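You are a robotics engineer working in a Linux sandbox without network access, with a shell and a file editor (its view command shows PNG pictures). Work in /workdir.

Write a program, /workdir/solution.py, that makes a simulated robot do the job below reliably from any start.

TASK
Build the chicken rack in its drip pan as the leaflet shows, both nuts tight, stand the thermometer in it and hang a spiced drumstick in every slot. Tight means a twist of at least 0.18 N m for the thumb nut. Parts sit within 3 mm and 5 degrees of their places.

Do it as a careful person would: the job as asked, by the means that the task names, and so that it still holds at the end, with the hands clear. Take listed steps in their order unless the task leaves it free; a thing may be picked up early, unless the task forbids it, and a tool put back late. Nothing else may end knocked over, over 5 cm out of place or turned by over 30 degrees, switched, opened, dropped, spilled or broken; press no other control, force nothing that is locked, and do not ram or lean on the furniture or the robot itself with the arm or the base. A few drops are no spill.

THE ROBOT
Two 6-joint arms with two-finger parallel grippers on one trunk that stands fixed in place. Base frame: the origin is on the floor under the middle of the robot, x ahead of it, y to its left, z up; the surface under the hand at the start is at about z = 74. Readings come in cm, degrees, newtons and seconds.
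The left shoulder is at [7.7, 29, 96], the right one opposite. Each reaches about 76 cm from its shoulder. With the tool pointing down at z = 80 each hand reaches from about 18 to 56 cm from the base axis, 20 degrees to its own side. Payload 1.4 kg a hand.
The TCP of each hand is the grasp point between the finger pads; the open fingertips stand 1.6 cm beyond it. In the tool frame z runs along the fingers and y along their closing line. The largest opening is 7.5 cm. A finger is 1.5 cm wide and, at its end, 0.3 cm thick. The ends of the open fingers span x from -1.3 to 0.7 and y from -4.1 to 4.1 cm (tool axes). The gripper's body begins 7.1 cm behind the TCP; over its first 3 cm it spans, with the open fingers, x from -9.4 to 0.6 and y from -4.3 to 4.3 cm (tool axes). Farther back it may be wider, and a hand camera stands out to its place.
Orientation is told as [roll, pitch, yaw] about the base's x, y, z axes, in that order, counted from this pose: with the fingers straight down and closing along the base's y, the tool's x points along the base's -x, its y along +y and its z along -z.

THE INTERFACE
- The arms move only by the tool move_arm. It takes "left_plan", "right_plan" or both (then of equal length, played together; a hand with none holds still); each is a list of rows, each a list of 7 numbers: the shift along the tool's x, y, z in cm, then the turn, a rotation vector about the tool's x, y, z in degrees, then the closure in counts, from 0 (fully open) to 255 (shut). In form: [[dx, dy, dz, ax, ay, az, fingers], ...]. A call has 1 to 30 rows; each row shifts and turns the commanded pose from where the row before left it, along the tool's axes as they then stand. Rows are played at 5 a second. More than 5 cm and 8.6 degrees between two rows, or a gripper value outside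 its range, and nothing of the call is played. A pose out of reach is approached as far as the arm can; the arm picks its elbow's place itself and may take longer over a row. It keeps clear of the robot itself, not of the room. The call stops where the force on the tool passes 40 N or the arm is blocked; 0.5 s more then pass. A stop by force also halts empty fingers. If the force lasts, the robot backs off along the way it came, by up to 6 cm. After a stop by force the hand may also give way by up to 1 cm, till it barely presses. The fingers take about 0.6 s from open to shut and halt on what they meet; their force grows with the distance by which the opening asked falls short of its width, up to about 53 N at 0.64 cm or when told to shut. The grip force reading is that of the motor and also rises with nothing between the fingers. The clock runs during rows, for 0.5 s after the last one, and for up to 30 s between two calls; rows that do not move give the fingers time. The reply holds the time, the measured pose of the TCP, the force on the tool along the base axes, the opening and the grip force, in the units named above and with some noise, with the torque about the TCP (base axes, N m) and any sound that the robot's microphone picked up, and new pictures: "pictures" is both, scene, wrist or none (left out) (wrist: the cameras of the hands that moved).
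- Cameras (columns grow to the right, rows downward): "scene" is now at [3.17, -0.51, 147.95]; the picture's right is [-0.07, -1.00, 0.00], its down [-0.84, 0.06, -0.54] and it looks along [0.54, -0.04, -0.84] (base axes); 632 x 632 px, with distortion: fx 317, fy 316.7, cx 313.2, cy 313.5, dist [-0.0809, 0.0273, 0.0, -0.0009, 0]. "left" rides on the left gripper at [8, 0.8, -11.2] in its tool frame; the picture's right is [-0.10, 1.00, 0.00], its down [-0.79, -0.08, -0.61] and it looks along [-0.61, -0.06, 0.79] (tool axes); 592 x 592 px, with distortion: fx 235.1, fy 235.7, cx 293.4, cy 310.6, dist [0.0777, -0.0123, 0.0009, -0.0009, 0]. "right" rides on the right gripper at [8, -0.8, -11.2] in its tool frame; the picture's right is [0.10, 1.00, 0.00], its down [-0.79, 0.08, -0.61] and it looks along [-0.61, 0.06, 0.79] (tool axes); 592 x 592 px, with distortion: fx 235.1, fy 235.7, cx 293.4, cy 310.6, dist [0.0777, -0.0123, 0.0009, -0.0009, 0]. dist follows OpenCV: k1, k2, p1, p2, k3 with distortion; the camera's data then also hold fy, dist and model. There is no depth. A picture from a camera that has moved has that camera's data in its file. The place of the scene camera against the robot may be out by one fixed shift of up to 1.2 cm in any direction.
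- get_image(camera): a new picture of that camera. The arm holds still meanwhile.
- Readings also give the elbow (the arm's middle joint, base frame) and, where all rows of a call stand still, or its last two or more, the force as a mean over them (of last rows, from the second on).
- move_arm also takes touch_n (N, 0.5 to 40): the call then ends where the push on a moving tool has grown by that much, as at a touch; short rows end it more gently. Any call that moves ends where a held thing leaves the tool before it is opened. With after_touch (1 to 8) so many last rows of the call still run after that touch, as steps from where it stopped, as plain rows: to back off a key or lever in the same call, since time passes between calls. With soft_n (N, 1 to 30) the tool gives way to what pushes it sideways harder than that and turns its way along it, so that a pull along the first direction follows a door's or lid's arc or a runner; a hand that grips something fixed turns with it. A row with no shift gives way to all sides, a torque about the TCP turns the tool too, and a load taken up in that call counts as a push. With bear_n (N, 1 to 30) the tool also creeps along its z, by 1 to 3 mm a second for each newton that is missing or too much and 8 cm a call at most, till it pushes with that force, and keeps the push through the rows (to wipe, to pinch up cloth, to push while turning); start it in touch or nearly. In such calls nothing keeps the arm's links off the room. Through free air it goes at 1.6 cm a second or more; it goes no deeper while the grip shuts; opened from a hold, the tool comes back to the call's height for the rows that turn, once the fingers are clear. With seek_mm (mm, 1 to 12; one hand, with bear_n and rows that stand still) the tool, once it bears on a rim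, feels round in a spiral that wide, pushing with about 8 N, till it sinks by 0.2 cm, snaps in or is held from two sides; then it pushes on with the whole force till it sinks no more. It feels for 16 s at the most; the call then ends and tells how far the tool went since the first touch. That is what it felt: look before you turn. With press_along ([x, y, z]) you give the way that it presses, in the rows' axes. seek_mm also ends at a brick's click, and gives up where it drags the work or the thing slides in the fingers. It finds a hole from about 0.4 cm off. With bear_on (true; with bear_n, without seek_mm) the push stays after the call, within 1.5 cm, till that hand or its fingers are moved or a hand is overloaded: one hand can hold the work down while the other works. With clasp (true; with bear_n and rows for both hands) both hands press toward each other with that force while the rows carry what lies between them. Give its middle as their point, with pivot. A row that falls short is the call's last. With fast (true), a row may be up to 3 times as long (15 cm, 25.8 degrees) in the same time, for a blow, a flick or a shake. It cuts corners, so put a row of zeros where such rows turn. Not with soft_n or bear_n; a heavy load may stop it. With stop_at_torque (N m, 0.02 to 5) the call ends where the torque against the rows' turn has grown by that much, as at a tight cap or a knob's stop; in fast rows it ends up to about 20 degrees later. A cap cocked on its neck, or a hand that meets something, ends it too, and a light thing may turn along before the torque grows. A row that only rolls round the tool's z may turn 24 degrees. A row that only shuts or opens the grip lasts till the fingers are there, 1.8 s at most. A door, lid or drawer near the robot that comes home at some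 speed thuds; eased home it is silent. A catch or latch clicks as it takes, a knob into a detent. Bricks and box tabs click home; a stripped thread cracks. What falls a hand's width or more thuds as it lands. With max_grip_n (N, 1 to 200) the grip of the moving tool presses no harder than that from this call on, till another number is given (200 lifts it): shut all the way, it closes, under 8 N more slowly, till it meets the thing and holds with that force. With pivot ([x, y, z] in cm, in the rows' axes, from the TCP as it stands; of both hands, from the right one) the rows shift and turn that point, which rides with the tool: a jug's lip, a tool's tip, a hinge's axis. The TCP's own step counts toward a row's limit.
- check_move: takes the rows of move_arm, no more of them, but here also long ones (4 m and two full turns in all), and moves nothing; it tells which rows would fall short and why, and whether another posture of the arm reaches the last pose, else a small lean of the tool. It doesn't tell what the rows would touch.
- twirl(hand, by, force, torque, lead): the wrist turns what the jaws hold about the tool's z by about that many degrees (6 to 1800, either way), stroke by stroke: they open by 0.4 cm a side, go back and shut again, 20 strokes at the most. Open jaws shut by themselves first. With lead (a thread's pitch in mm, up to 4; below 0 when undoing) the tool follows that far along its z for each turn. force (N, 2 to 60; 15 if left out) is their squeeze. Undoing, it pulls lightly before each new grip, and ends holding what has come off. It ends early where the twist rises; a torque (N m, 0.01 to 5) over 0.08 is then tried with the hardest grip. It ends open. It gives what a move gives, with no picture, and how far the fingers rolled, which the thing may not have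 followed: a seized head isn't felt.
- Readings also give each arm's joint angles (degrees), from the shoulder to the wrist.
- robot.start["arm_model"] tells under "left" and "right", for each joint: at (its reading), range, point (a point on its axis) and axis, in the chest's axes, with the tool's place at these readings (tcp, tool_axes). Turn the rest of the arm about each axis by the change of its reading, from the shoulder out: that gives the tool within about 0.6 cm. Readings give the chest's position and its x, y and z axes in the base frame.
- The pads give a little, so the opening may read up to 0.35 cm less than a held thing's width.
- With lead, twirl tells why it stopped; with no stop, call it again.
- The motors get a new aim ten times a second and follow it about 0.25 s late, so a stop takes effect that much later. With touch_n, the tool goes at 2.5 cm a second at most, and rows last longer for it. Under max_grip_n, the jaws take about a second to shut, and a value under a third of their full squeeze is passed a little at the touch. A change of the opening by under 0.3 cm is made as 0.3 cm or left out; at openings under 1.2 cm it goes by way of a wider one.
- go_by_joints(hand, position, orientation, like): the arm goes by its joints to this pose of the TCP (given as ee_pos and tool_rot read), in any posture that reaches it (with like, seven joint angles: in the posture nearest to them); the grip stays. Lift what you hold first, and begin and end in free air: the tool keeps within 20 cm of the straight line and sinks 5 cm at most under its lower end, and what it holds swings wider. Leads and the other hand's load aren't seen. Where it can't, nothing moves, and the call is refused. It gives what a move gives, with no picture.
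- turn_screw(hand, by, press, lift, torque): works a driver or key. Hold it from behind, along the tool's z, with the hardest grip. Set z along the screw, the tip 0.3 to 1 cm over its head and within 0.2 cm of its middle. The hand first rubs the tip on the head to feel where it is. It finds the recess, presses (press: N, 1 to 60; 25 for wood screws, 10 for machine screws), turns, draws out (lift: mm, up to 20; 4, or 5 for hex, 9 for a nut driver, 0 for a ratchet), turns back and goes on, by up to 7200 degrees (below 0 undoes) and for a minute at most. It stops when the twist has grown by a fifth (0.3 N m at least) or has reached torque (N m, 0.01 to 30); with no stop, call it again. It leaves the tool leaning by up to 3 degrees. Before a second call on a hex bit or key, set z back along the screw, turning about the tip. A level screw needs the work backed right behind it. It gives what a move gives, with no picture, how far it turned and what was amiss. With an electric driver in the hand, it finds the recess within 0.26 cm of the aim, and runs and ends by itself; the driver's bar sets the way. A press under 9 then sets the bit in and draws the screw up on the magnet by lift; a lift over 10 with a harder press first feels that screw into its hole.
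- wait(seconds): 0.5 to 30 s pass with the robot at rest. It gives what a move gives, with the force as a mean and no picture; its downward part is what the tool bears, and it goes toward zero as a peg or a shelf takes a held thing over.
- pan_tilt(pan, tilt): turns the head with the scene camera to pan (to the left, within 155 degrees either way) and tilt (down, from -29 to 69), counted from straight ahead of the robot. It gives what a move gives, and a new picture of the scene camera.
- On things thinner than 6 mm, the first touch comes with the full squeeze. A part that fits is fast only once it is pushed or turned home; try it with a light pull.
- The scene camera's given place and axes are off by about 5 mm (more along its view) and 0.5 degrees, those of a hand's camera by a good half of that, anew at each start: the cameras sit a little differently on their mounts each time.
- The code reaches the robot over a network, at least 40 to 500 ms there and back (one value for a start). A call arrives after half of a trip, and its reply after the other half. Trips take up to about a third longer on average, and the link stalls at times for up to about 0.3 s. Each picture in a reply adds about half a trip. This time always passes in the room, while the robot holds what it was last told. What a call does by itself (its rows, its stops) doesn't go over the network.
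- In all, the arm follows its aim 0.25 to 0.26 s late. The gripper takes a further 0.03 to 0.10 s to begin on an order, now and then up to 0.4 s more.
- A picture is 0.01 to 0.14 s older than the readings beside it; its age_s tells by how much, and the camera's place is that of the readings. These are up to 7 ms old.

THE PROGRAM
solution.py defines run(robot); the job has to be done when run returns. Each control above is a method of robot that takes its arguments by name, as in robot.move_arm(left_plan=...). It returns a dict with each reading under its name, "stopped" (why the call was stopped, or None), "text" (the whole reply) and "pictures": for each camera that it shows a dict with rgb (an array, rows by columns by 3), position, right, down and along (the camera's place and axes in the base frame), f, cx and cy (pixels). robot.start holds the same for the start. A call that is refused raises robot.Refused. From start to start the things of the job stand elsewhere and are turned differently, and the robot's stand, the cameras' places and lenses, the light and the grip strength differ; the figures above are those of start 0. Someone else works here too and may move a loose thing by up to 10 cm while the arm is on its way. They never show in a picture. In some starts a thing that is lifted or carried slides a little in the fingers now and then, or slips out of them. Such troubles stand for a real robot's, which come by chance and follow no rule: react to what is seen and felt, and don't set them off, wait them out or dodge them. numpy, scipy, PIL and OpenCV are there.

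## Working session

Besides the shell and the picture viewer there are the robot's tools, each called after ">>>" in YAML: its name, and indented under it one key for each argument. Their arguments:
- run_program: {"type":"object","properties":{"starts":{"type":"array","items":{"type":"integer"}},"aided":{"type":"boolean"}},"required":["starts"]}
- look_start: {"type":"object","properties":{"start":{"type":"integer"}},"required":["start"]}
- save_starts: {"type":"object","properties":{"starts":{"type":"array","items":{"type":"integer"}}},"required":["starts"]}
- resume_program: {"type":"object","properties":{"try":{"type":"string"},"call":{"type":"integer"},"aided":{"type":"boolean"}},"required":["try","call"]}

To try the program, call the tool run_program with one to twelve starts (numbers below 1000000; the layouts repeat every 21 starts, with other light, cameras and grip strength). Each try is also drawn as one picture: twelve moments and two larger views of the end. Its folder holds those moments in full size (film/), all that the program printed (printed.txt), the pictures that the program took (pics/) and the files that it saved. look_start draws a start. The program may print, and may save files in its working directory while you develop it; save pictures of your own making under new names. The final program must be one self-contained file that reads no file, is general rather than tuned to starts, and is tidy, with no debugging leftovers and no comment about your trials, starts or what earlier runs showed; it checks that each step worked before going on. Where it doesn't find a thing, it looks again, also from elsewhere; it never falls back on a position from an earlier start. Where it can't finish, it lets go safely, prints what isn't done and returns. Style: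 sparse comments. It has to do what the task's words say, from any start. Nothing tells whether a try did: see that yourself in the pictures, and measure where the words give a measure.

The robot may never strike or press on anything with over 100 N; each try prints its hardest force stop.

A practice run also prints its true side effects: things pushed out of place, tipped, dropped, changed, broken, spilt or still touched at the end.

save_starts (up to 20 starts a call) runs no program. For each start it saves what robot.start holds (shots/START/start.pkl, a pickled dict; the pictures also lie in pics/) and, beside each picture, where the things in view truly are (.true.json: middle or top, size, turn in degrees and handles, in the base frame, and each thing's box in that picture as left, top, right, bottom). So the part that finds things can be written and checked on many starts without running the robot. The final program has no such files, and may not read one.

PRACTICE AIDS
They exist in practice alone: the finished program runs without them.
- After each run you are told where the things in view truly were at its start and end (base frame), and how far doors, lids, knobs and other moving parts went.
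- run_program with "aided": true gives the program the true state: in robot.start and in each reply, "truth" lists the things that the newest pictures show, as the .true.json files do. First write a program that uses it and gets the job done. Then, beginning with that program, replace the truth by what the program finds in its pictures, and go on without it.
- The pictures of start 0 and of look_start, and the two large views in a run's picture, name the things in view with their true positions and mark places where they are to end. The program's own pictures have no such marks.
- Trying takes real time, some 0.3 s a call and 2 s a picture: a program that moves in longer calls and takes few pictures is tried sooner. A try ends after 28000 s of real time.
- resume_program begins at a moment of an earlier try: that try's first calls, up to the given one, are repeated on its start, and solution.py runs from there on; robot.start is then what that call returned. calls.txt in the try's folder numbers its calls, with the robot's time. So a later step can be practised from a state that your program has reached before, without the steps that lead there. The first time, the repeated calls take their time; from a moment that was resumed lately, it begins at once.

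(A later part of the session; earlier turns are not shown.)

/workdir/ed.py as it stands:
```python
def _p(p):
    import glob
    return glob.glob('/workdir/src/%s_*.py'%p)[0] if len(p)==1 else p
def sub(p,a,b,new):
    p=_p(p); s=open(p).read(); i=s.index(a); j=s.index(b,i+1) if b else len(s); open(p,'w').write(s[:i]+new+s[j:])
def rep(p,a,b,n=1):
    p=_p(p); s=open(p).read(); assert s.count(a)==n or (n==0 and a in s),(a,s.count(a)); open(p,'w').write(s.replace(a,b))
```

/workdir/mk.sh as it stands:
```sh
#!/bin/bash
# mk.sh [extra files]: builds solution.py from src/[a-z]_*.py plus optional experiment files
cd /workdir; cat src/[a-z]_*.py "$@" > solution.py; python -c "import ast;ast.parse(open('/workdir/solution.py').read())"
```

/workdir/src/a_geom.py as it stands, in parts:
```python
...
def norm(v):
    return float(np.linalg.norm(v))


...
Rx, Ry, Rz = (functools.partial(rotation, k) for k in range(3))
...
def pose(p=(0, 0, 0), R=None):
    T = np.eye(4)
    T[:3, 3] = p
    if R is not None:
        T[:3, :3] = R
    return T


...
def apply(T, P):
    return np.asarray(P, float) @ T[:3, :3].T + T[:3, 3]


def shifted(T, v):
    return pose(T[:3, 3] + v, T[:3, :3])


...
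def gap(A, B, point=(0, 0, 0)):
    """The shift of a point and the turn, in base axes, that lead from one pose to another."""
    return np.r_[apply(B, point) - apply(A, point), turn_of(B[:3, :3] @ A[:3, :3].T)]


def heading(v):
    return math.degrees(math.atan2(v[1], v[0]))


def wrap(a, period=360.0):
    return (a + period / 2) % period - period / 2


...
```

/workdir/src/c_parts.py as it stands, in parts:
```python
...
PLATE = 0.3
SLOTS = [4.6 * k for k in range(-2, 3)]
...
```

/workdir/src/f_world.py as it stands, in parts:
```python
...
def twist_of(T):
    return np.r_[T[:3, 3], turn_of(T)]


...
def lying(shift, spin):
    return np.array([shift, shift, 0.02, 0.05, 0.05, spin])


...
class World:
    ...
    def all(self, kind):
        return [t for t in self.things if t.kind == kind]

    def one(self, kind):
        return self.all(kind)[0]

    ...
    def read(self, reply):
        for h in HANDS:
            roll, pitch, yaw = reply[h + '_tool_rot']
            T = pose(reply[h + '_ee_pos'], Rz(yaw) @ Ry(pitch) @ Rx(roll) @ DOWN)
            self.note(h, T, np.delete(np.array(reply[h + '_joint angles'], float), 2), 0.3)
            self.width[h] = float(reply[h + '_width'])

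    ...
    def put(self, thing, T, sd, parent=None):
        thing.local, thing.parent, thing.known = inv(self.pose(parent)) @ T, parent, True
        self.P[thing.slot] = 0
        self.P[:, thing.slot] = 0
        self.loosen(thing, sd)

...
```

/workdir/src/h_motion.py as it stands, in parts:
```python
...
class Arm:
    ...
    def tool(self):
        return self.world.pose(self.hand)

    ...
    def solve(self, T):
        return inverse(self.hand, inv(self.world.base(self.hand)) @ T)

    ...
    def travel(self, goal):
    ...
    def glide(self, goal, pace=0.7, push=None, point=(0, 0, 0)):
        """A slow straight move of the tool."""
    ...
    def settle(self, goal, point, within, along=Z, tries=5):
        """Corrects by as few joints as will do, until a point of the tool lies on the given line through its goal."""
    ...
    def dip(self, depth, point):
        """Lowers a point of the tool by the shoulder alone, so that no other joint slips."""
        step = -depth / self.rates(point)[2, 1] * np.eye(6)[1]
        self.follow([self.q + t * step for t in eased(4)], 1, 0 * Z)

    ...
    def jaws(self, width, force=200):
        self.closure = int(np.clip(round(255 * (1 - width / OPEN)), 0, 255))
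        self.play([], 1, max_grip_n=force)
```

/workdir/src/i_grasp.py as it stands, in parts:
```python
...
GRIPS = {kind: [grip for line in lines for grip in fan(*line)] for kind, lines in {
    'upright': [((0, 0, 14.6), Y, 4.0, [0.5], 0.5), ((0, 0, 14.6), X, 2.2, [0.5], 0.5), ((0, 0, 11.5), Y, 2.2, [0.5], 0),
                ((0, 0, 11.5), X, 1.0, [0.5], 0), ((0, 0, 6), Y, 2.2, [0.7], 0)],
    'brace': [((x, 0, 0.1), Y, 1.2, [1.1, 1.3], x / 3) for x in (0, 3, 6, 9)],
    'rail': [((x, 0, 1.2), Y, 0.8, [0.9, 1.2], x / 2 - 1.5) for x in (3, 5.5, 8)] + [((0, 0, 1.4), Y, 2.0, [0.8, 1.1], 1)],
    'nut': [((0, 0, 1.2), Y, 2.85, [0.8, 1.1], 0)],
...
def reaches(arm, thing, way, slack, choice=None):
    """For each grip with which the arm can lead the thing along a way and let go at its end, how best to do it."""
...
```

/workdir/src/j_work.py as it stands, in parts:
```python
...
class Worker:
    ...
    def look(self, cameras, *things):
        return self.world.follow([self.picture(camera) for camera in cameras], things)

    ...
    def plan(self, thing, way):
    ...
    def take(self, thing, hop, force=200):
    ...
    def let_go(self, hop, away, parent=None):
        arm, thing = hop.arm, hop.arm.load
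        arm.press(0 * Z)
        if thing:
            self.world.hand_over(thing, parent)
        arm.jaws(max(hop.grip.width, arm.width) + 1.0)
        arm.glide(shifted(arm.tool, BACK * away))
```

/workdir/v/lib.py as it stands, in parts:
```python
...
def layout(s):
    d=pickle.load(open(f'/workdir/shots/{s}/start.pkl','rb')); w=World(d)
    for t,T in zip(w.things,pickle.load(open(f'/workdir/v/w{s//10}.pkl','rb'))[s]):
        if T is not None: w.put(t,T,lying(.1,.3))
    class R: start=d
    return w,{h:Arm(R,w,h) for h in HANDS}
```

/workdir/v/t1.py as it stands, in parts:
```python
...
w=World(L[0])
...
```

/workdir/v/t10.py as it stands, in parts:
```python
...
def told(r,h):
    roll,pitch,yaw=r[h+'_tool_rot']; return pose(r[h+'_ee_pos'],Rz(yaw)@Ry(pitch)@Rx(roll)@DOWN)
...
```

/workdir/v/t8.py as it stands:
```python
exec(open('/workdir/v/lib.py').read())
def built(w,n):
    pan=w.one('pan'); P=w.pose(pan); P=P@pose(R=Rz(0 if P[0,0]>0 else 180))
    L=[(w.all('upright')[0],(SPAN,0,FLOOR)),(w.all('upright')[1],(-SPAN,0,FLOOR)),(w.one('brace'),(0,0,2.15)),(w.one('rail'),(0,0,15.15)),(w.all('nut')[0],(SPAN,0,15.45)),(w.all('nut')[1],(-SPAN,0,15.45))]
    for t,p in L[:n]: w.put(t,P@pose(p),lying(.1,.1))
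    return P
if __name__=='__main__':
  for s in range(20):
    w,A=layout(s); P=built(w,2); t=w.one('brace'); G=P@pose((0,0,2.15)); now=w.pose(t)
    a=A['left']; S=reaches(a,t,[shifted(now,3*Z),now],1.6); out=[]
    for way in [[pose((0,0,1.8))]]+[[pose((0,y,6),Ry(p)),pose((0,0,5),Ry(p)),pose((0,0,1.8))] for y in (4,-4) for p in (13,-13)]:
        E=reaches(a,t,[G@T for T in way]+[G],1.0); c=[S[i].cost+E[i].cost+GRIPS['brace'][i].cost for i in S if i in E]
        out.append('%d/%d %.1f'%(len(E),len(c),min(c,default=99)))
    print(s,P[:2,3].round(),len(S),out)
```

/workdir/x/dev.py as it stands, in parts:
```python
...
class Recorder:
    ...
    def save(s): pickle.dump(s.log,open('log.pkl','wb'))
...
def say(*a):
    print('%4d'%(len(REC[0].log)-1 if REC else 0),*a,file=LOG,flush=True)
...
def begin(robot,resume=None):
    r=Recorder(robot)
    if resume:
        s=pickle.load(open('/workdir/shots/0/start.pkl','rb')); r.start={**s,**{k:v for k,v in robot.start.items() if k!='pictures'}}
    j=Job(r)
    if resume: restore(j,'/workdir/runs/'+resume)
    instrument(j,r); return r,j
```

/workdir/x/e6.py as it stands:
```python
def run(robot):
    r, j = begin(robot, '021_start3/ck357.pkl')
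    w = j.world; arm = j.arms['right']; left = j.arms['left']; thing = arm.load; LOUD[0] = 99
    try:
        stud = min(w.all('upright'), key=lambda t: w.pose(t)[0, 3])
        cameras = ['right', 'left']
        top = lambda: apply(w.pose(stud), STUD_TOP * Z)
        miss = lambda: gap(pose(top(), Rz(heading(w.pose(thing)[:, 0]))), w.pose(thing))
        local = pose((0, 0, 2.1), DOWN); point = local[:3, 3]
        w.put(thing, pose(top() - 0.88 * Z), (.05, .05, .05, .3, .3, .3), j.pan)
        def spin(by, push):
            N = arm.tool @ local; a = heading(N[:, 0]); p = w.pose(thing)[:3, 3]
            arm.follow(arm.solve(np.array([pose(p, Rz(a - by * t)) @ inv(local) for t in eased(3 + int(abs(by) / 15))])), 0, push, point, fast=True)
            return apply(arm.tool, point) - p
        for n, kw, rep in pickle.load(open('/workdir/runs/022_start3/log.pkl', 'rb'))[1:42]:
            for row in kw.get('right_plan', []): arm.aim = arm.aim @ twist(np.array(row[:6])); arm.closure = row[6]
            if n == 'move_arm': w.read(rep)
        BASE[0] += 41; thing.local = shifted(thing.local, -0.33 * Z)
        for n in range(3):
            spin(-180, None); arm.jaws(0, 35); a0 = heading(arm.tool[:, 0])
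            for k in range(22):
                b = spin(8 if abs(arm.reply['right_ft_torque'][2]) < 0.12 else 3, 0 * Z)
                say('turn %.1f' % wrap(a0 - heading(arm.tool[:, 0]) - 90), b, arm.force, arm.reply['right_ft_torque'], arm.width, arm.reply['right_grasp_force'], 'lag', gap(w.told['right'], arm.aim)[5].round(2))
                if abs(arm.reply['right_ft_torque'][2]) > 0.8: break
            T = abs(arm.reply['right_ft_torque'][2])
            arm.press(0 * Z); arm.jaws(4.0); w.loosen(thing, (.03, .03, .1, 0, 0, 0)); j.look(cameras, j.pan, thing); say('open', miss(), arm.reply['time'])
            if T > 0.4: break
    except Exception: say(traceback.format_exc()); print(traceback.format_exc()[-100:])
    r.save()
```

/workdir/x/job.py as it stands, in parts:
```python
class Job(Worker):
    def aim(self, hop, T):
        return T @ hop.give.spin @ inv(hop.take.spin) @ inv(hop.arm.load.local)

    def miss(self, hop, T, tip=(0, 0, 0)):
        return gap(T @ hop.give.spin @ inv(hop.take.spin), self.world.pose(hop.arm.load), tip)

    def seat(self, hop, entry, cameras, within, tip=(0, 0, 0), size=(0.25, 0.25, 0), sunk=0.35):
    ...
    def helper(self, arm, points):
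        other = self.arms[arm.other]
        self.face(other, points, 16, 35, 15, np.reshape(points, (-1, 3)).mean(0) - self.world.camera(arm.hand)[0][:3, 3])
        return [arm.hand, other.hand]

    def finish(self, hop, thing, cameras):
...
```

>>> resume_program:
  try: "022_start3"
  call: 398
  aided: true

```text
start 3: the program ran to its end; ended at 804 s after 57 calls; force stops 0; side effects: cr nut1 is still touched; picture: runs/023_start3/film.png
truly, at the start (base frame, cm): drip pan middle [44.9, -10.4, 75.0], turned 87.0 degrees; rack upright middle [33.7, -47.5, 82.2], turned -79.0 degrees; rack upright middle [40.3, -46.7, 82.2], turned -92.0 degrees; cross brace middle [49.4, 39.4, 74.6], turned -87.0 degrees; slotted rail middle [43.9, 29.3, 75.0], turned -93.0 degrees; oven thermometer middle [27.2, -47.7, 75.8], turned 6.0 degrees; spiced drumstick middle [32.9, 14.6, 76.5], turned 176.0 degrees; spiced drumstick middle [39.9, 14.1, 76.5], turned 176.0 degrees; spiced drumstick middle [46.9, 13.7, 76.5], turned 176.0 degrees; spiced drumstick middle [53.9, 13.2, 76.5], turned 176.0 degrees; spiced drumstick middle [60.9, 12.8, 76.5], turned 176.0 degrees; spiced drumstick middle [31.8, -28.9, 76.5], turned -5.0 degrees; spiced drumstick middle [38.7, -29.5, 76.5], turned -5.0 degrees; spiced drumstick middle [45.7, -30.2, 76.5], turned -5.0 degrees; spiced drumstick middle [52.7, -30.8, 76.5], turned -5.0 degrees; spiced drumstick middle [59.6, -31.4, 76.5], turned -5.0 degrees
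truly, at the end (base frame, cm): drip pan middle [44.9, -10.5, 75.0], turned 87.0 degrees; rack upright middle [31.5, -10.3, 83.0], turned -93.0 degrees; rack upright middle [58.2, -11.5, 82.7], turned -93.0 degrees; cross brace middle [44.9, -10.6, 76.5], turned -93.0 degrees; slotted rail middle [44.8, -11.3, 90.5], turned -92.0 degrees; oven thermometer middle [27.2, -47.7, 75.8], turned 6.0 degrees; spiced drumstick middle [32.9, 14.6, 76.5], turned 176.0 degrees; spiced drumstick middle [39.9, 14.1, 76.5], turned 176.0 degrees; spiced drumstick middle [46.9, 13.7, 76.5], turned 176.0 degrees; spiced drumstick middle [53.9, 13.2, 76.5], turned 176.0 degrees; spiced drumstick middle [60.9, 12.8, 76.5], turned 176.0 degrees; spiced drumstick middle [31.8, -28.9, 76.5], turned -5.0 degrees; spiced drumstick middle [38.7, -29.5, 76.5], turned -5.0 degrees; spiced drumstick middle [45.7, -30.2, 76.5], turned -5.0 degrees; spiced drumstick middle [52.7, -30.8, 76.5], turned -5.0 degrees; spiced drumstick middle [59.6, -31.4, 76.5], turned -5.0 degrees
%s arm stopped: %s' % (self.hand, stopped))
<run_path>.Trouble: the right arm stopped: out of reach
```

```bash
cd /workdir; cat runs/023_start3/dbg.txt | cut -c1-200 | awk 'NR%3==0 || !/ 0.0[0-9]\] 2/'
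```

```text
   5 turn -68.5 [ 0.07 -0.1  -0.05] [-1.1  0.1 -0.1] [-0.05, 0.04, 0.1] 2.77 32.8 lag -1.92
   8 turn -47.1 [ 0.04 -0.15 -0.04] [-0.9  0.2  0.6] [-0.13, 0.04, 0.05] 2.77 32.7 lag -1.75
  11 turn -25.2 [ 0.1  -0.06 -0.08] [-2.  -1.6 -0.5] [0.02, -0.06, 0.03] 2.77 33.2 lag -1.54
  14 turn -3.0 [ 0.13 -0.07 -0.07] [1.6 2.5 0.8] [-0.03, -0.01, 0.02] 2.77 33.2 lag -1.57
  17 turn 18.5 [ 0.12 -0.06 -0.08] [2.  2.  0.4] [-0.1, 0.0, 0.04] 2.77 33.1 lag -1.77
  20 turn 40.6 [ 0.13 -0.06 -0.07] [ 0.4  1.  -0.2] [0.1, 0.04, 0.04] 2.77 32.8 lag -1.77
  22 turn 54.8 [ 0.13 -0.07 -0.08] [1.  1.5 0.6] [-0.08, 0.17, 0.1] 2.77 32.9 lag -1.66
  23 turn 61.9 [ 0.14 -0.1  -0.09] [1.9 2.  1.1] [-0.15, 0.13, 0.12] 2.77 32.6 lag -1.85
  24 turn 63.5 [ 0.15 -0.07 -0.11] [ 0.2  0.6 -0.5] [0.1, -0.22, 0.13] 2.77 33.0 lag -2.16
  28 see rl inn 0.09 0.05 up8 ra8 th8 br9 bl8 d99999976 | pa 0.92 moved 0.03/0.0 | nu 0.81 moved 0.03/0.1
  28 open [ 0.01  0.   -1.24  0.02  0.06 -0.  ] 758.5
  31 turn -83.8 [ 0.05  0.04 -0.16] [-1.  -2.9  0.5] [0.22, -0.18, 0.2] 2.77 32.6 lag -1.9
  32 turn -82.2 [ 0.05  0.06 -0.16] [-1.2 -2.5 -0.3] [0.21, -0.22, 0.24] 2.77 32.7 lag -1.68
  33 turn -81.1 [ 0.02  0.02 -0.17] [-0.4 -1.8  0. ] [0.03, 0.16, 0.21] 2.77 33.4 lag -2.26
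  34 turn -79.9 [-0.   -0.01 -0.18] [ 0.  -2.5  1.6] [0.11, -0.01, 0.24] 2.77 33.2 lag -2.23
  35 turn -78.6 [ 0.02  0.02 -0.17] [-0.9 -2.4  0. ] [0.19, -0.19, 0.27] 2.77 33.5 lag -2.08
  36 turn -77.8 [ 0.03  0.02 -0.17] [-0.5 -0.9  0.7] [0.15, -0.14, 0.27] 2.77 33.2 lag -2.61
  37 turn -77.1 [ 0.03  0.02 -0.18] [ 0.  -1.6 -0.1] [0.09, 0.03, 0.28] 2.77 33.3 lag -2.81
  38 turn -76.1 [ 0.02  0.01 -0.18] [-2.  -2.2 -0.1] [0.12, -0.15, 0.29] 2.77 34.0 lag -2.65
  39 turn -75.2 [ 0.02  0.01 -0.18] [-0.6 -0.6 -0.1] [0.06, 0.01, 0.3] 2.77 33.2 lag -2.8
  40 turn -74.5 [ 0.01  0.   -0.19] [-0.1 -0.6  0.4] [0.12, 0.08, 0.29] 2.77 33.1 lag -2.95
  41 turn -73.7 [-0.   -0.01 -0.18] [-0.3 -1.6  0.3] [0.04, -0.01, 0.31] 2.77 32.5 lag -2.93
  42 turn -72.7 [ 0.01  0.02 -0.19] [-0.7 -1.4 -0.4] [0.09, -0.15, 0.35] 2.77 32.9 lag -2.78
  43 turn -72.0 [ 0.03  0.01 -0.19] [-0.3 -0.8 -0.7] [0.11, 0.03, 0.35] 2.77 32.8 lag -3.22
  44 turn -71.4 [ 0.02  0.01 -0.2 ] [-1.4 -1.8  0.1] [0.06, 0.02, 0.37] 2.77 33.1 lag -3.15
  45 turn -70.6 [ 0.04  0.04 -0.19] [-1.  -2.1 -0.5] [0.11, -0.13, 0.33] 2.77 32.8 lag -3.05
  46 turn -69.9 [ 0.04  0.03 -0.2 ] [-1.6 -2.1  0. ] [0.14, -0.16, 0.34] 2.77 33.1 lag -3.16
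  47 turn -69.4 [ 0.05  0.04 -0.22] [-0.7 -1.5  0.2] [0.08, -0.04, 0.37] 2.77 33.1 lag -3.35
  48 turn -68.8 [ 0.04  0.02 -0.21] [-0.2 -0.4 -0.2] [0.08, 0.03, 0.32] 2.77 33.6 lag -3.31
  49 turn -68.3 [ 0.03  0.   -0.21] [-2.  -1.   0.3] [0.07, -0.01, 0.41] 2.77 33.1 lag -3.38
  50 turn -67.8 [ 0.03 -0.01 -0.21] [-2.  -0.8 -0.1] [0.06, -0.05, 0.37] 2.77 33.3 lag -3.31
  51 turn -67.0 [ 0.05  0.04 -0.21] [-1.4 -2.5  0.4] [0.14, -0.17, 0.39] 2.77 32.9 lag -2.95
  52 turn -66.5 [ 0.05  0.03 -0.21] [-2.4 -0.9  0.7] [0.16, -0.15, 0.37] 2.77 33.7 lag -3.42
  56 see rl inn 0.04 0.05 up9 br6 ra8 bl8 d99999986 | pa 0.86 moved 0.02/0.0 | nu 0.78 moved 0.07/0.0
  56 open [ 0.05 -0.01 -1.29  0.03  0.08 -0.  ] 799.2
  57 TEXT out of reach ['right hand out of reach, approached as far as the arm can: row 8 (row 8: joint 6 at its end (1 is at the shoulder); short by 1.1 cm and 24.0 degrees)']
  57 Traceback (most recent call last):
  File "solution.py", line 1962, in run
    spin(-180, None); arm.jaws(0, 35); a0 = heading(arm.tool[:, 0])
    ~~~~^^^^^^^^^^^^
  File "solution.py", line 1955, in spin
    arm.follow(arm.solve(np.array([pose(p, Rz(a - by * t)) @ inv(local) for t in eased(3 + int(abs(by) / 15))])), 0, push, point, fast=True)
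    ~~~~~~~~~~^^^^^^^^^^^^^^^^^^^^^^^^^^^^^^^^^^^^^^^^^^^^^^^^^^^^^^^^^^^^^^^^^^^^^^^^^^^^^^^^^^^^^^^^^^^^^^^^^^^^^^^^^^^^^^^^^^^^^^^^^^^^^^
  File "solution.py", line 1413, in follow
    self.play(aims, rest, **options)
    ~~~~~~~~~^^^^^^^^^^^^^^^^^^^^^^^
  File "solution.py", line 1375, in play
    raise Trouble('the %s arm stopped: %s' % (self.hand, stopped))
<run_path>.Trouble: the right arm stopped: out of reach
```

```bash
cd /workdir
python - <<'E'
from ed import *
rep('x/e6.py','021_start3/ck357.pkl','023_start3@56')
rep('x/e6.py',"        w.put(thing, pose(top() - 0.88 * Z), (.05, .05, .05, .3, .3, .3), j.pan)\n","        thing = next(t for t in w.all('nut') if t.parent)\n")
sub('x/e6.py',"        for n, kw, rep in","    except Exception","""        arm.jaws(0, 45); a0 = heading(arm.tool[:, 0])
        for k in range(22):
            b = spin(9 + k / 3, 0 * Z)
            say('turn %.1f' % wrap(a0 - heading(arm.tool[:, 0])), b, arm.force, arm.reply['right_ft_torque'], arm.width, arm.reply['right_grasp_force'], 'lag', gap(w.told['right'], arm.aim)[5].round(2))
            if k % 3 == 2: j.look(['left'], j.pan); say(twist_of(j.pan.local))
""")
E
./mk.sh x/dev.py x/job.py x/e6.py; v/py v/fake.py 3; tail -1 /tmp/dbg.txt
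```

```text
23 71 0.4446296691894531
  30 turn -154.2 [-1.24  0.03 -0.01] [0.7 0.1 0. ] [0.0, -0.01, 0.02] 2.7 0.1 lag 0.0
```

>>> resume_program:
  try: "023_start3"
  call: 454
  aided: true

```text
start 3: the program ran to its end; ended at 837 s after 28 calls; force stops 0; side effects: cr nut1 is still touched; picture: runs/024_start3/film.png
truly, at the start (base frame, cm): drip pan middle [44.9, -10.4, 75.0], turned 87.0 degrees; rack upright middle [33.7, -47.5, 82.2], turned -79.0 degrees; rack upright middle [40.3, -46.7, 82.2], turned -92.0 degrees; cross brace middle [49.4, 39.4, 74.6], turned -87.0 degrees; slotted rail middle [43.9, 29.3, 75.0], turned -93.0 degrees; oven thermometer middle [27.2, -47.7, 75.8], turned 6.0 degrees; spiced drumstick middle [32.9, 14.6, 76.5], turned 176.0 degrees; spiced drumstick middle [39.9, 14.1, 76.5], turned 176.0 degrees; spiced drumstick middle [46.9, 13.7, 76.5], turned 176.0 degrees; spiced drumstick middle [53.9, 13.2, 76.5], turned 176.0 degrees; spiced drumstick middle [60.9, 12.8, 76.5], turned 176.0 degrees; spiced drumstick middle [31.8, -28.9, 76.5], turned -5.0 degrees; spiced drumstick middle [38.7, -29.5, 76.5], turned -5.0 degrees; spiced drumstick middle [45.7, -30.2, 76.5], turned -5.0 degrees; spiced drumstick middle [52.7, -30.8, 76.5], turned -5.0 degrees; spiced drumstick middle [59.6, -31.4, 76.5], turned -5.0 degrees
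truly, at the end (base frame, cm): drip pan middle [44.9, -10.3, 75.0], turned 86.0 degrees; rack upright middle [31.5, -9.2, 82.6], turned -95.0 degrees; rack upright middle [58.2, -11.2, 82.6], turned -94.0 degrees; cross brace middle [44.9, -10.2, 76.2], turned -94.0 degrees; slotted rail middle [44.8, -10.2, 90.2], turned -94.0 degrees; oven thermometer middle [27.2, -47.7, 75.8], turned 6.0 degrees; spiced drumstick middle [32.9, 14.6, 76.5], turned 176.0 degrees; spiced drumstick middle [39.9, 14.1, 76.5], turned 176.0 degrees; spiced drumstick middle [46.9, 13.7, 76.5], turned 176.0 degrees; spiced drumstick middle [53.9, 13.2, 76.5], turned 176.0 degrees; spiced drumstick middle [60.9, 12.8, 76.5], turned 176.0 degrees; spiced drumstick middle [31.8, -28.9, 76.5], turned -5.0 degrees; spiced drumstick middle [38.7, -29.5, 76.5], turned -5.0 degrees; spiced drumstick middle [45.7, -30.2, 76.5], turned -5.0 degrees; spiced drumstick middle [52.7, -30.8, 76.5], turned -5.0 degrees; spiced drumstick middle [59.6, -31.4, 76.5], turned -5.0 degrees
ped in row 4 (right hand): the held thing left the tool; the commanded pose is now the measured one
```

```bash
cd /workdir; cat runs/024_start3/dbg.txt | cut -c1-160
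```

```text
   2 turn 5.7 [ 0.06 -0.04 -0.15] [-3.9 -0.5  0.8] [0.11, -0.14, 0.46] 2.77 42.8 lag -4.41
   3 turn 11.9 [ 0.09 -0.1  -0.17] [-1.6 -0.6  1.1] [0.12, -0.12, 0.39] 2.77 42.9 lag -4.26
   4 turn 19.1 [ 0.05 -0.02 -0.16] [-1.9  0.6  0.1] [0.07, -0.07, 0.26] 2.74 40.4 lag -3.49
   5 see l inn 0.04 up9 br9 ra8 nu8 bl8 d99977 | pa 0.92 moved 0.01/0.0
   5 [ 43.94 -10.11  73.96  -0.03   0.02  -2.97]
   6 turn 25.9 [ 0.03  0.04 -0.19] [-2.  -0.7  0.5] [0.11, -0.08, 0.44] 2.7 37.6 lag -4.22
   7 turn 31.9 [ 0.05  0.06 -0.17] [-2.7 -1.1  0. ] [0.11, -0.16, 0.6] 2.66 36.7 lag -5.37
   8 turn 37.6 [ 0.1   0.17 -0.17] [-2.4 -1.8  0.4] [0.11, -0.3, 0.65] 2.7 36.9 lag -6.0
   9 see l inn 0.05 up9 br9 ra8 nu6 bl8 d99996 | pa 0.91 moved 0.04/0.1
   9 [ 43.96 -10.08  73.96  -0.03   0.02  -3.07]
  10 turn 42.9 [ 0.13  0.21 -0.17] [-2.5 -0.5  0.4] [0.16, -0.01, 0.77] 2.7 37.0 lag -6.73
  11 turn 47.9 [ 0.16  0.19 -0.17] [-2.8 -0.4 -0.8] [0.08, -0.09, 0.85] 2.7 37.2 lag -7.27
  12 turn 53.8 [ 0.11  0.09 -0.17] [-1.6  0.8 -0.7] [0.0, -0.09, 0.74] 2.7 39.0 lag -6.8
  13 see l inn 0.05 up9 br9 ra8 nu8 bl9 d99986 | pa 0.90 moved 0.05/0.1
  13 [ 43.99 -10.04  73.96  -0.03   0.02  -3.19]
  14 turn 60.9 [ 0.08 -0.02 -0.17] [-2.3 -0.9 -0.6] [0.02, -0.11, 0.63] 2.77 41.7 lag -5.94
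  15 turn 69.4 [-0.   -0.08 -0.19] [-1.6 -1.3  0.1] [0.01, -0.09, 0.44] 2.77 43.2 lag -4.87
  16 turn 79.4 [ 0.07  0.   -0.18] [-2.5  0.6 -0.9] [-0.03, -0.09, 0.2] 2.74 40.4 lag -3.71
  17 see l inn 0.05 up9 br9 ra8 bl8 d99986 | pa 0.92 moved 0.02/0.1
  17 [ 44.   -10.02  73.96  -0.04   0.02  -3.28]
  18 turn 87.8 [ 0.16  0.01 -0.15] [ 1.6  3.2 -0.3] [-0.08, 0.06, 0.68] 2.7 37.1 lag -5.64
  19 turn 95.8 [ 0.17  0.02 -0.16] [-0.1  1.7  0.6] [0.01, -0.07, 0.65] 2.74 40.5 lag -6.37
  20 turn 105.0 [ 0.16  0.03 -0.18] [-0.1  1.9  0.3] [-0.06, -0.08, 0.51] 2.77 43.3 lag -5.5
  21 see l inn 0.05 up9 br9 ra8 bl9 d99996 | pa 0.92 moved 0.01/0.1
  21 [ 44.01 -10.02  73.96  -0.04   0.02  -3.35]
  22 turn 116.1 [ 0.31  0.05 -0.15] [1.4 1.4 0. ] [-0.03, -0.1, 0.24] 2.74 41.0 lag -3.93
  23 turn 125.7 [ 0.26  0.01 -0.14] [1.4 1.7 0.9] [-0.12, 0.11, 0.76] 2.7 36.9 lag -5.74
  24 turn 135.0 [ 0.43 -0.01 -0.15] [2.8 0.6 0.6] [-0.1, -0.08, 0.64] 2.74 40.8 lag -6.3
  25 see l inn 0.05 up9 br9 ra8 nu9 bl9 d99996 | pa 0.92 moved 0.00/0.1
  25 [ 44.01 -10.02  73.96  -0.04   0.02  -3.41]
  26 turn 147.9 [ 0.65 -0.21 -0.11] [2.8 0.6 0.1] [-0.02, 0.03, 0.14] 2.7 38.5 lag -3.04
  27 turn 160.6 [ 0.74 -0.4  -0.12] [ 3.2 -1.1 -0.4] [0.03, 0.04, 0.37] 2.62 34.8 lag -3.55
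  28 TEXT stopped in row 4 (right hand): the held thing left the tool; the commanded pose is now the measured one ['stopped in row 4 (right hand): the held thin
  28 Traceback (most recent call last):
  File "solution.py", line 1959, in run
    b = spin(9 + k / 3, 0 * Z)
  File "solution.py", line 1955, in spin
    arm.follow(arm.solve(np.array([pose(p, Rz(a - by * t)) @ inv(local) for t in eased(3 + int(abs(by) / 15))])), 0, push, point, fast=True)
    ~~~~~~~~~~^^^^^^^^^^^^^^^^^^^^^^^^^^^^^^^^^^^^^^^^^^^^^^^^^^^^^^^^^^^^^^^^^^^^^^^^^^^^^^^^^^^^^^^^^^^^^^^^^^^^^^^^^^^^^^^^^^^^^^^^^^^^^^
  File "solution.py", line 1413, in follow
    self.play(aims, rest, **options)
    ~~~~~~~~~^^^^^^^^^^^^^^^^^^^^^^^
  File "solution.py", line 1375, in play
    raise Trouble('the %s arm stopped: %s' % (self.hand, stopped))
<run_path>.Trouble: the right arm stopped: stopped in row 4 (right hand): the held thing left the tool; the commanded pose is now the measured one
```

```bash
cd /workdir
ls runs/024_start3/film runs/002_start1/pics | head -40; ls pics
```

```text
runs/002_start1/pics:
000_left.json
000_left.png
000_right.json
000_right.png
000_scene.json
000_scene.png

runs/024_start3/film:
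00_718s.png
01_718s.png
02_756s.png
03_756s.png
04_756s.png
05_756s.png
06_797s.png
07_797s.png
08_797s.png
09_797s.png
10_837s.png
11_837s.png
```

View /workdir/runs/024_start3/film.png

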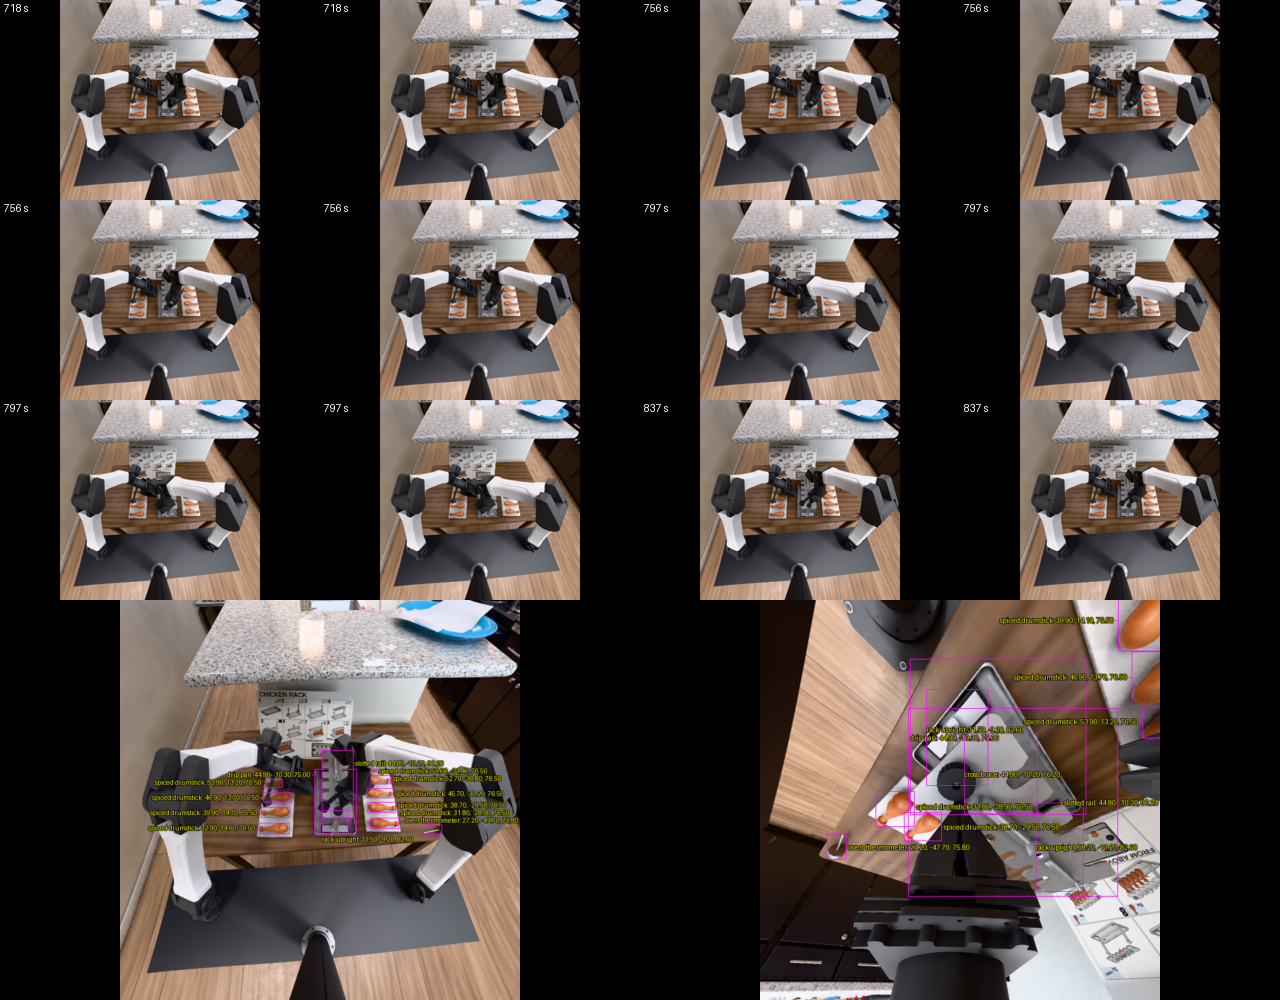

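```bash
cd /workdir && cat > x/e7.py <<'E'

def run(robot):
    r, j = begin(robot, '023_start3@56')
    w = j.world; arm = j.arms['right']; rail = w.one('rail')
    try:
        arm.glide(shifted(arm.tool, 5 * Z))
        for side, k, slot, force in ((-1, 0, 4, 200), (-1, 1, 3, 6), (1, 1, 4, 20)):
            thing = sorted((t for t in w.all('drumstick') if side * (w.pose(t)[1, 3] + 10) > 0 and not t.parent), key=lambda t: t.local[0, 3])[0]
            def goal(y=3.15, z=0):
                T = w.pose(rail); T = pose(T[:3, 3], Rz(wrap(heading(T[:, 0]), 180)))
                return T @ pose((SLOTS[slot], side * y, PLATE - 4.48 + z))
            hop = j.plan(thing, [goal(7.5, 0.5), goal(5, 0.5), goal(3.15, 0.3)]); arm = hop.arm
            say(hop.grip.pose[:3, 2], hop.grip.pose[:3, 3])
            j.take(thing, hop, force)
            j.look([arm.hand], thing); say('lifted', w.pose(thing)[:3, 2], [(t['centre'], t['tilt']) for t in r.last.get('truth', []) if 'drum' in t['name'] and norm(t['centre'] - w.pose(thing)[:3, 3]) < 5])
            arm.travel(arm.solve(j.aim(hop, goal(9, 0.5))))
            cameras = [arm.hand]
            for y in (7, 5.2, 3.1):
                j.look(cameras, j.pan, thing); say('at', j.miss(hop, goal(), 4 * Z), [(t['centre'], t['tilt']) for t in r.last.get('truth', []) if 'drum' in t['name'] and norm(t['centre'] - w.pose(thing)[:3, 3]) < 4], arm.force, arm.drag[-1])
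                arm.glide(j.aim(hop, goal(y, 0.5)), push=None if y > 4 else 0 * Z)
                if y > 4: arm.settle(j.aim(hop, goal(y, 0.5)), apply(thing.local, 4 * Z), (0.1, 0.3, 0.15, 5, 5, 10))
            j.look(cameras, j.pan, thing); say('in', j.miss(hop, goal(), 4 * Z))
            j.let_go(hop, hop.give.away, j.pan)
            w.put(thing, goal(), (.1, .2, .1, 2, 2, 0), j.pan); j.look(cameras, j.pan, thing); say('hung', gap(goal(), w.pose(thing)))
        thing = w.one('thermometer')
        goal = lambda: pose(apply(w.pose(rail), 2 * Z) - 2.95 * Z)
        hop = j.plan(thing, [shifted(goal(), 9 * Z), shifted(goal(), 4 * Z), goal()]); arm = hop.arm
        j.take(thing, hop, 30)
        arm.travel(arm.solve(j.aim(hop, shifted(goal(), 9 * Z))))
        cameras = j.helper(arm, apply(goal(), [(0, 0, 3), (0, 0, 7)]))
        j.look(cameras, j.pan, thing)
        j.seat(hop, lambda: shifted(goal(), 7.1 * Z), cameras, (0.06, 0.06, 0.25, 2, 2, 30), (0, 0, -4.15))
        for z in (5.5, 4, 2, 0):
            arm.glide(j.aim(hop, shifted(goal(), z * Z)), 0.4, 0 * Z); say('down', j.miss(hop, goal()), arm.force)
        j.finish(hop, thing, cameras)
    except Exception: say(traceback.format_exc()); print(traceback.format_exc()[-100:])
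    r.save()
E
./mk.sh x/dev.py x/job.py x/e7.py; v/py v/fake.py 3; grep -A1 PLAN /tmp/dbg.txt
```

```text
70, in plan
    raise Trouble('no grip on the %s' % thing.kind)
s.Trouble: no grip on the drumstick

20 179 2.264707326889038
   1 PLAN drumstick 1s right w 3.8 at [ 31. -27.  77.] q [ -16.   25.  137.   31.   43. -106.] to [ 53. -14.  83.] q [-0. 61. 68. 55. 42. 86.] cost 1.7 0.7
   1 [-0.74  0.   -0.67] [ 0.45  0.   -2.  ]
```

```bash
cd /workdir && cat > v/t14.py <<'E'
exec(open('/workdir/v/t8.py').read().split("if __name__")[0])
G=GRIPS['drumstick']
for s in map(int,sys.argv[1:]):
    w,A=layout(s); P=built(w,6); w.put(w.one('thermometer'),P@pose((0,0,14.2)),lying(.1,.1)); t0=time.time()
    for side,h in ((-1,'right'),(1,'left')):
        D=sorted((t for t in w.all('drumstick') if t.known and side*(t.local[1,3]-P[1,3])>0),key=lambda t:t.local[0,3]); a=A[h]
        S=[reaches(a,t,[shifted(t.local,3*Z),t.local],1.6) for t in D]
        E=[reaches(a,D[0],[P@pose((x,side*y,15.15+PLATE-4.48+.9)) for y in (7.5,5,3.15)],1.0) for x in SLOTS]
        def best(s,e):
            c=[(s[i].cost+e[i].cost+G[i].cost,i) for i in s if i in e]
            return '%s%.0f'%({2.25:'k',1.25:'n',3.8:'m'}[G[min(c)[1]].width],min(c)[0]) if c else '--'
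        print(s,h[0],P[:2,3].round(),'pick',[len(x) for x in S],'hang',[len(x) for x in E],' | '.join(' '.join(best(x,e) for e in E) for x in S))
E
(v/py v/t14.py 0 1 2 3 4 5 6 7 8 9 > /tmp/o1 & v/py v/t14.py 10 11 12 13 14 15 16 17 18 19 > /tmp/o2; wait); cat /tmp/o1 /tmp/o2
```

```text
0 r [50. -5.] pick [49, 50, 50, 49, 17] hang [20, 21, 17, 17, 14] k3 k3 k3 k2 k2 | k3 k3 k3 k2 k2 | k3 k3 k3 k2 k2 | k3 k3 k3 k2 k2 | m7 m7 m7 m7 m9
0 l [50. -5.] pick [51, 51, 52, 42, 0] hang [19, 18, 15, 12, 7] k2 k2 k2 k2 k2 | k3 k2 k3 k2 k2 | k3 k2 k3 k2 k2 | k4 k3 k3 k3 k3 | -- -- -- -- --
1 r [53. -4.] pick [57, 55, 55, 40, 0] hang [21, 19, 16, 14, 9] k3 k3 k3 k2 k2 | k3 k3 k3 k2 k2 | k3 k3 k3 k2 k2 | m6 m6 m6 m8 m9 | -- -- -- -- --
1 l [53. -4.] pick [45, 47, 50, 41, 0] hang [19, 16, 13, 7, 7] k3 k2 k3 k2 k2 | k3 k2 k3 k2 k2 | k3 k2 k3 k2 k2 | k3 k3 k3 k3 k3 | -- -- -- -- --
2 r [39. -5.] pick [38, 45, 45, 47, 46] hang [20, 20, 20, 21, 19] k3 k3 k3 k3 k3 | k3 k3 k3 k3 k3 | k3 k3 k3 k3 k3 | k3 k3 k3 k3 k3 | k3 k3 k3 k3 k3
2 l [39. -5.] pick [34, 51, 52, 53, 54] hang [20, 20, 18, 18, 16] k5 k5 k5 k5 k5 | k3 k3 k3 k3 k3 | k3 k3 k3 k3 k2 | k3 k3 k3 k3 k2 | k3 k3 k3 k3 k2
3 r [ 45. -10.] pick [49, 51, 53, 54, 33] hang [20, 20, 20, 19, 18] k3 k3 k3 k3 k3 | k3 k3 k3 k3 k2 | k3 k3 k3 k3 k2 | k3 k3 k3 k3 k2 | m6 m6 m6 m6 m6
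3 l [ 45. -10.] pick [51, 54, 55, 53, 24] hang [19, 18, 12, 14, 8] k3 k3 k3 k3 k3 | k3 k3 k3 k2 k2 | k3 k3 k3 k2 k2 | k3 k3 k3 k2 k2 | m7 m6 m6 m9 m9
4 r [36. -5.] pick [27, 51, 54, 59, 62] hang [19, 20, 20, 21, 19] k4 k4 k4 k4 k4 | k3 k3 k3 k3 k3 | k3 k3 k3 k3 k3 | k3 k3 k3 k3 k3 | k3 k3 k3 k3 k3
4 l [36. -5.] pick [5, 38, 48, 47, 46] hang [18, 19, 17, 18, 18] -- -- -- -- -- | k5 k5 k5 k5 k5 | k3 k3 k3 k3 k3 | k3 k3 k3 k3 k3 | k3 k3 k3 k3 k3
5 r [53. -2.] pick [58, 56, 56, 57, 45] hang [21, 18, 15, 13, 10] k3 k3 k3 k2 k2 | k3 k3 k3 k2 k2 | k3 k3 k3 k2 k2 | k2 k2 k2 k2 k2 | k3 k3 k3 k3 k3
5 l [53. -2.] pick [48, 49, 50, 44, 6] hang [19, 17, 14, 8, 8] k3 k2 k3 k2 k2 | k3 k2 k3 k2 k2 | k3 k2 k3 k2 k2 | k3 k2 k3 k2 k2 | m7 m7 m7 -- --
6 r [43. -2.] pick [49, 52, 54, 56, 34] hang [20, 21, 18, 18, 16] k3 k3 k3 k3 k3 | k3 k3 k3 k2 k2 | k3 k3 k3 k2 k2 | k3 k3 k3 k2 k2 | m6 m6 m6 m6 m7
6 l [43. -2.] pick [48, 49, 50, 48, 28] hang [19, 20, 17, 17, 16] k3 k3 k3 k3 k3 | k3 k3 k3 k3 k2 | k3 k3 k3 k3 k2 | k3 k3 k3 k3 k2 | m7 m7 m6 m6 m6
7 r [41. -2.] pick [23, 54, 56, 58, 60] hang [20, 20, 20, 19, 17] -- -- -- -- -- | k3 k3 k3 k3 k3 | k3 k3 k3 k3 k2 | k3 k3 k3 k3 k2 | k3 k3 k3 k3 k2
7 l [41. -2.] pick [34, 48, 49, 50, 48] hang [18, 20, 17, 18, 16] k5 k5 k5 k5 k5 | k3 k3 k3 k3 k3 | k3 k3 k3 k3 k2 | k3 k3 k3 k3 k2 | k2 k2 k2 k2 k2
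8 r [42. -3.] pick [33, 50, 52, 52, 52] hang [20, 20, 19, 19, 17] k4 k4 k4 k4 k4 | k3 k3 k3 k3 k3 | k3 k3 k3 k3 k2 | k3 k3 k3 k3 k2 | k3 k3 k3 k3 k2
8 l [42. -3.] pick [38, 44, 45, 46, 42] hang [20, 20, 18, 18, 14] k5 k5 k5 k5 k5 | k3 k3 k3 k3 k3 | k3 k3 k3 k2 k2 | k3 k3 k3 k2 k2 | k3 k3 k3 k2 k2
9 r [54. -5.] pick [54, 53, 54, 32, 0] hang [21, 19, 16, 14, 7] k3 k3 k3 k2 k2 | k3 k3 k3 k2 k2 | k3 k3 k3 k2 k2 | m6 m6 m6 m8 -- | -- -- -- -- --
9 l [54. -5.] pick [49, 50, 46, 20, 0] hang [18, 16, 12, 7, 6] k2 k2 k3 k2 k2 | k2 k2 k3 k2 k2 | k2 k2 k3 k2 k2 | m6 m7 m7 -- -- | -- -- -- -- --
10 r [56. -3.] pick [54, 52, 52, 27, 0] hang [19, 17, 13, 7, 6] k3 k2 k3 k2 k2 | k3 k2 k3 k2 k2 | k3 k2 k3 k2 k2 | m6 m6 m7 -- -- | -- -- -- -- --
10 l [56. -3.] pick [56, 55, 51, 18, 0] hang [18, 16, 13, 8, 6] k2 k2 k3 k2 k2 | k2 k2 k3 k2 k2 | k2 k2 k3 k2 k2 | m7 m7 m8 -- -- | -- -- -- -- --
11 r [47. -2.] pick [54, 52, 51, 44, 44] hang [21, 21, 18, 16, 16] k3 k3 k3 k2 k2 | k3 k3 k3 k2 k2 | k3 k3 k3 k2 k2 | k2 k2 k2 k2 k2 | k3 k3 k3 k2 k2
11 l [47. -2.] pick [49, 51, 51, 51, 49] hang [21, 19, 17, 15, 10] k3 k3 k3 k3 k3 | k3 k3 k3 k2 k2 | k2 k2 k2 k2 k2 | k2 k2 k2 k2 k2 | k2 k2 k2 k2 k2
12 r [39. -2.] pick [51, 53, 53, 52, 51] hang [18, 20, 20, 21, 19] k3 k3 k3 k3 k3 | k3 k3 k3 k3 k3 | k3 k3 k3 k3 k3 | k3 k3 k3 k3 k3 | k4 k4 k4 k3 k3
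12 l [39. -2.] pick [44, 45, 47, 48, 45] hang [19, 20, 19, 19, 18] k4 k4 k4 k4 k4 | k3 k3 k3 k3 k3 | k3 k3 k3 k3 k2 | k3 k3 k3 k3 k2 | k3 k3 k3 k3 k2
13 r [49. -3.] pick [55, 56, 54, 33, 0] hang [20, 21, 17, 17, 14] k3 k2 k3 k2 k2 | k3 k3 k3 k2 k2 | k3 k3 k3 k2 k2 | m6 m6 m6 m6 m8 | -- -- -- -- --
13 l [49. -3.] pick [47, 48, 51, 50, 24] hang [21, 19, 16, 13, 7] k3 k3 k3 k3 k3 | k3 k3 k3 k2 k2 | k3 k3 k3 k2 k2 | k3 k3 k3 k2 k2 | m6 m6 m6 m7 --
14 r [43. -1.] pick [52, 54, 54, 53, 51] hang [20, 21, 19, 19, 14] k3 k3 k3 k3 k3 | k3 k3 k3 k3 k2 | k3 k3 k3 k3 k2 | k3 k3 k3 k3 k2 | k4 k4 k4 k3 k3
14 l [43. -1.] pick [37, 46, 48, 48, 48] hang [20, 21, 18, 18, 14] k4 k4 k4 k4 k4 | k3 k3 k3 k3 k3 | k3 k3 k3 k3 k2 | k3 k3 k3 k3 k2 | k3 k3 k3 k3 k2
15 r [45. -3.] pick [54, 55, 55, 54, 44] hang [20, 21, 18, 18, 16] k3 k3 k3 k3 k3 | k3 k3 k3 k2 k2 | k3 k3 k3 k2 k2 | k3 k3 k3 k2 k2 | m6 m6 m6 k6 k6
15 l [45. -3.] pick [45, 46, 47, 45, 23] hang [20, 20, 18, 16, 12] k3 k3 k3 k3 k3 | k3 k3 k3 k2 k2 | k3 k3 k3 k2 k2 | k3 k3 k3 k2 k2 | m6 m6 m6 m6 m7
16 r [41. -4.] pick [38, 54, 57, 60, 62] hang [19, 20, 20, 19, 18] k3 k3 k3 k3 k3 | k3 k3 k3 k3 k3 | k3 k3 k3 k3 k2 | k3 k3 k3 k3 k2 | k3 k3 k3 k3 k2
16 l [41. -4.] pick [32, 45, 46, 45, 44] hang [19, 20, 17, 18, 16] m8 m8 m8 m7 m7 | k3 k3 k3 k3 k3 | k3 k3 k3 k3 k2 | k3 k3 k3 k3 k2 | k3 k3 k3 k3 k2
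17 r [52. -6.] pick [52, 50, 49, 28, 0] hang [21, 19, 17, 16, 11] k3 k3 k3 k2 k2 | k3 k3 k3 k2 k2 | k3 k3 k3 k2 k2 | m6 m6 m6 m8 m7 | -- -- -- -- --
17 l [52. -6.] pick [49, 50, 50, 30, 0] hang [18, 17, 13, 8, 6] k3 k2 k3 k2 k2 | k3 k2 k3 k2 k2 | k3 k2 k3 k2 k2 | m6 m6 m7 -- -- | -- -- -- -- --
18 r [37. -2.] pick [48, 55, 59, 62, 62] hang [18, 19, 20, 22, 20] k3 k3 k3 k3 k3 | k3 k3 k3 k3 k3 | k3 k3 k3 k3 k3 | k3 k3 k3 k3 k3 | k3 k3 k3 k3 k3
18 l [37. -2.] pick [51, 49, 51, 52, 53] hang [19, 19, 20, 20, 19] k3 k3 k3 k3 k3 | k3 k3 k3 k3 k3 | k3 k3 k3 k3 k2 | k2 k2 k2 k2 k2 | k2 k2 k2 k2 k2
19 r [38. -3.] pick [47, 51, 53, 54, 56] hang [19, 20, 20, 21, 19] k3 k3 k3 k3 k3 | k3 k3 k3 k3 k2 | k3 k3 k3 k3 k2 | k3 k3 k3 k3 k2 | k3 k3 k3 k3 k2
19 l [38. -3.] pick [32, 48, 49, 47, 46] hang [18, 19, 18, 18, 17] k6 k6 k6 k6 k6 | k3 k3 k3 k3 k3 | k3 k3 k3 k3 k3 | k3 k3 k3 k3 k3 | k3 k3 k3 k3 k3
```

```bash
cd /workdir
python - <<'E'
from ed import *
rep('v/t14.py',"S=[reaches(a,t,[shifted(t.local,3*Z),t.local],1.6) for t in D]","S=[]\n        for t in D[1:3]+D[:1]+D[3:]: S.append(reaches(a,t,[shifted(t.local,3*Z),t.local],1.6)); t.known=False\n        S=S[2:]")
rep('v/t14.py',"P[:2,3].round()","D[4].local[:2,3].round()")
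rep('x/e7.py',"[goal(7.5, 0.5), goal(5, 0.5), goal(3.15, 0.3)]","[goal(7.5, 0.9), goal(5, 0.9), goal(3.15, 0.9)]")
rep('x/e7.py',", 0.5))",", 0.9))",0)
rep('x/e7.py',"            j.let_go(hop","            arm.dip(0.6, apply(thing.local, 4 * Z)); say('low', j.miss(hop, goal(), 4 * Z))\n            j.let_go(hop")
E
./mk.sh x/dev.py x/job.py x/e7.py; v/py v/fake.py 3; grep -A1 PLAN /tmp/dbg.txt; (v/py v/t14.py 0 1 3 4 5 7 9 10 13 17 > /tmp/o1 &)
```

```text
77 685 7.271731615066528
   1 PLAN drumstick 1s right w 2.25 at [ 30. -34.  77.] q [-33.  32. 130.  31.  70.  59.] to [ 52. -14.  91.] q [  8.  21. 128. -35.  55. -13.] cost 1.3 1.2
   1 [ 0.95  0.   -0.31] [-0.76  0.    5.2 ]
--
  31 PLAN drumstick 1s right w 2.25 at [ 37. -35.  77.] q [-31.  45. 109.  42.  62.  61.] to [ 48. -14.  91.] q [  7.  15. 125. -12.  47. -27.] cost 1.4 1.2
  31 [ 0.9   0.   -0.44] [-0.72  0.    5.3 ]
--
  57 PLAN drumstick 1s left w 2.25 at [32. 20. 77.] q [ -9.  40. 129.  22.  51.  74.] to [53. -7. 91.] q [ 28.  58.  48.  38.  44. -42.] cost 1.5 1.1
  57 [ 0.83  0.   -0.56] [-0.66  0.    5.4 ]
--
  82 PLAN thermometer 2s right w 3.6 at [ 27. -51.  76.] q [-58.  60.  80.  71.  77.  22.] to [ 43. -10.  92.] q [ 43.  24.  99.  43. 144.  72.] cost 1.0 0.9
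  87 see r inn 0.00 pa9 up9 up9 br9 ra9 nu9 nu9 bl9 ta9 d9999999999 | th 1.00 moved 0.00/0.0
```

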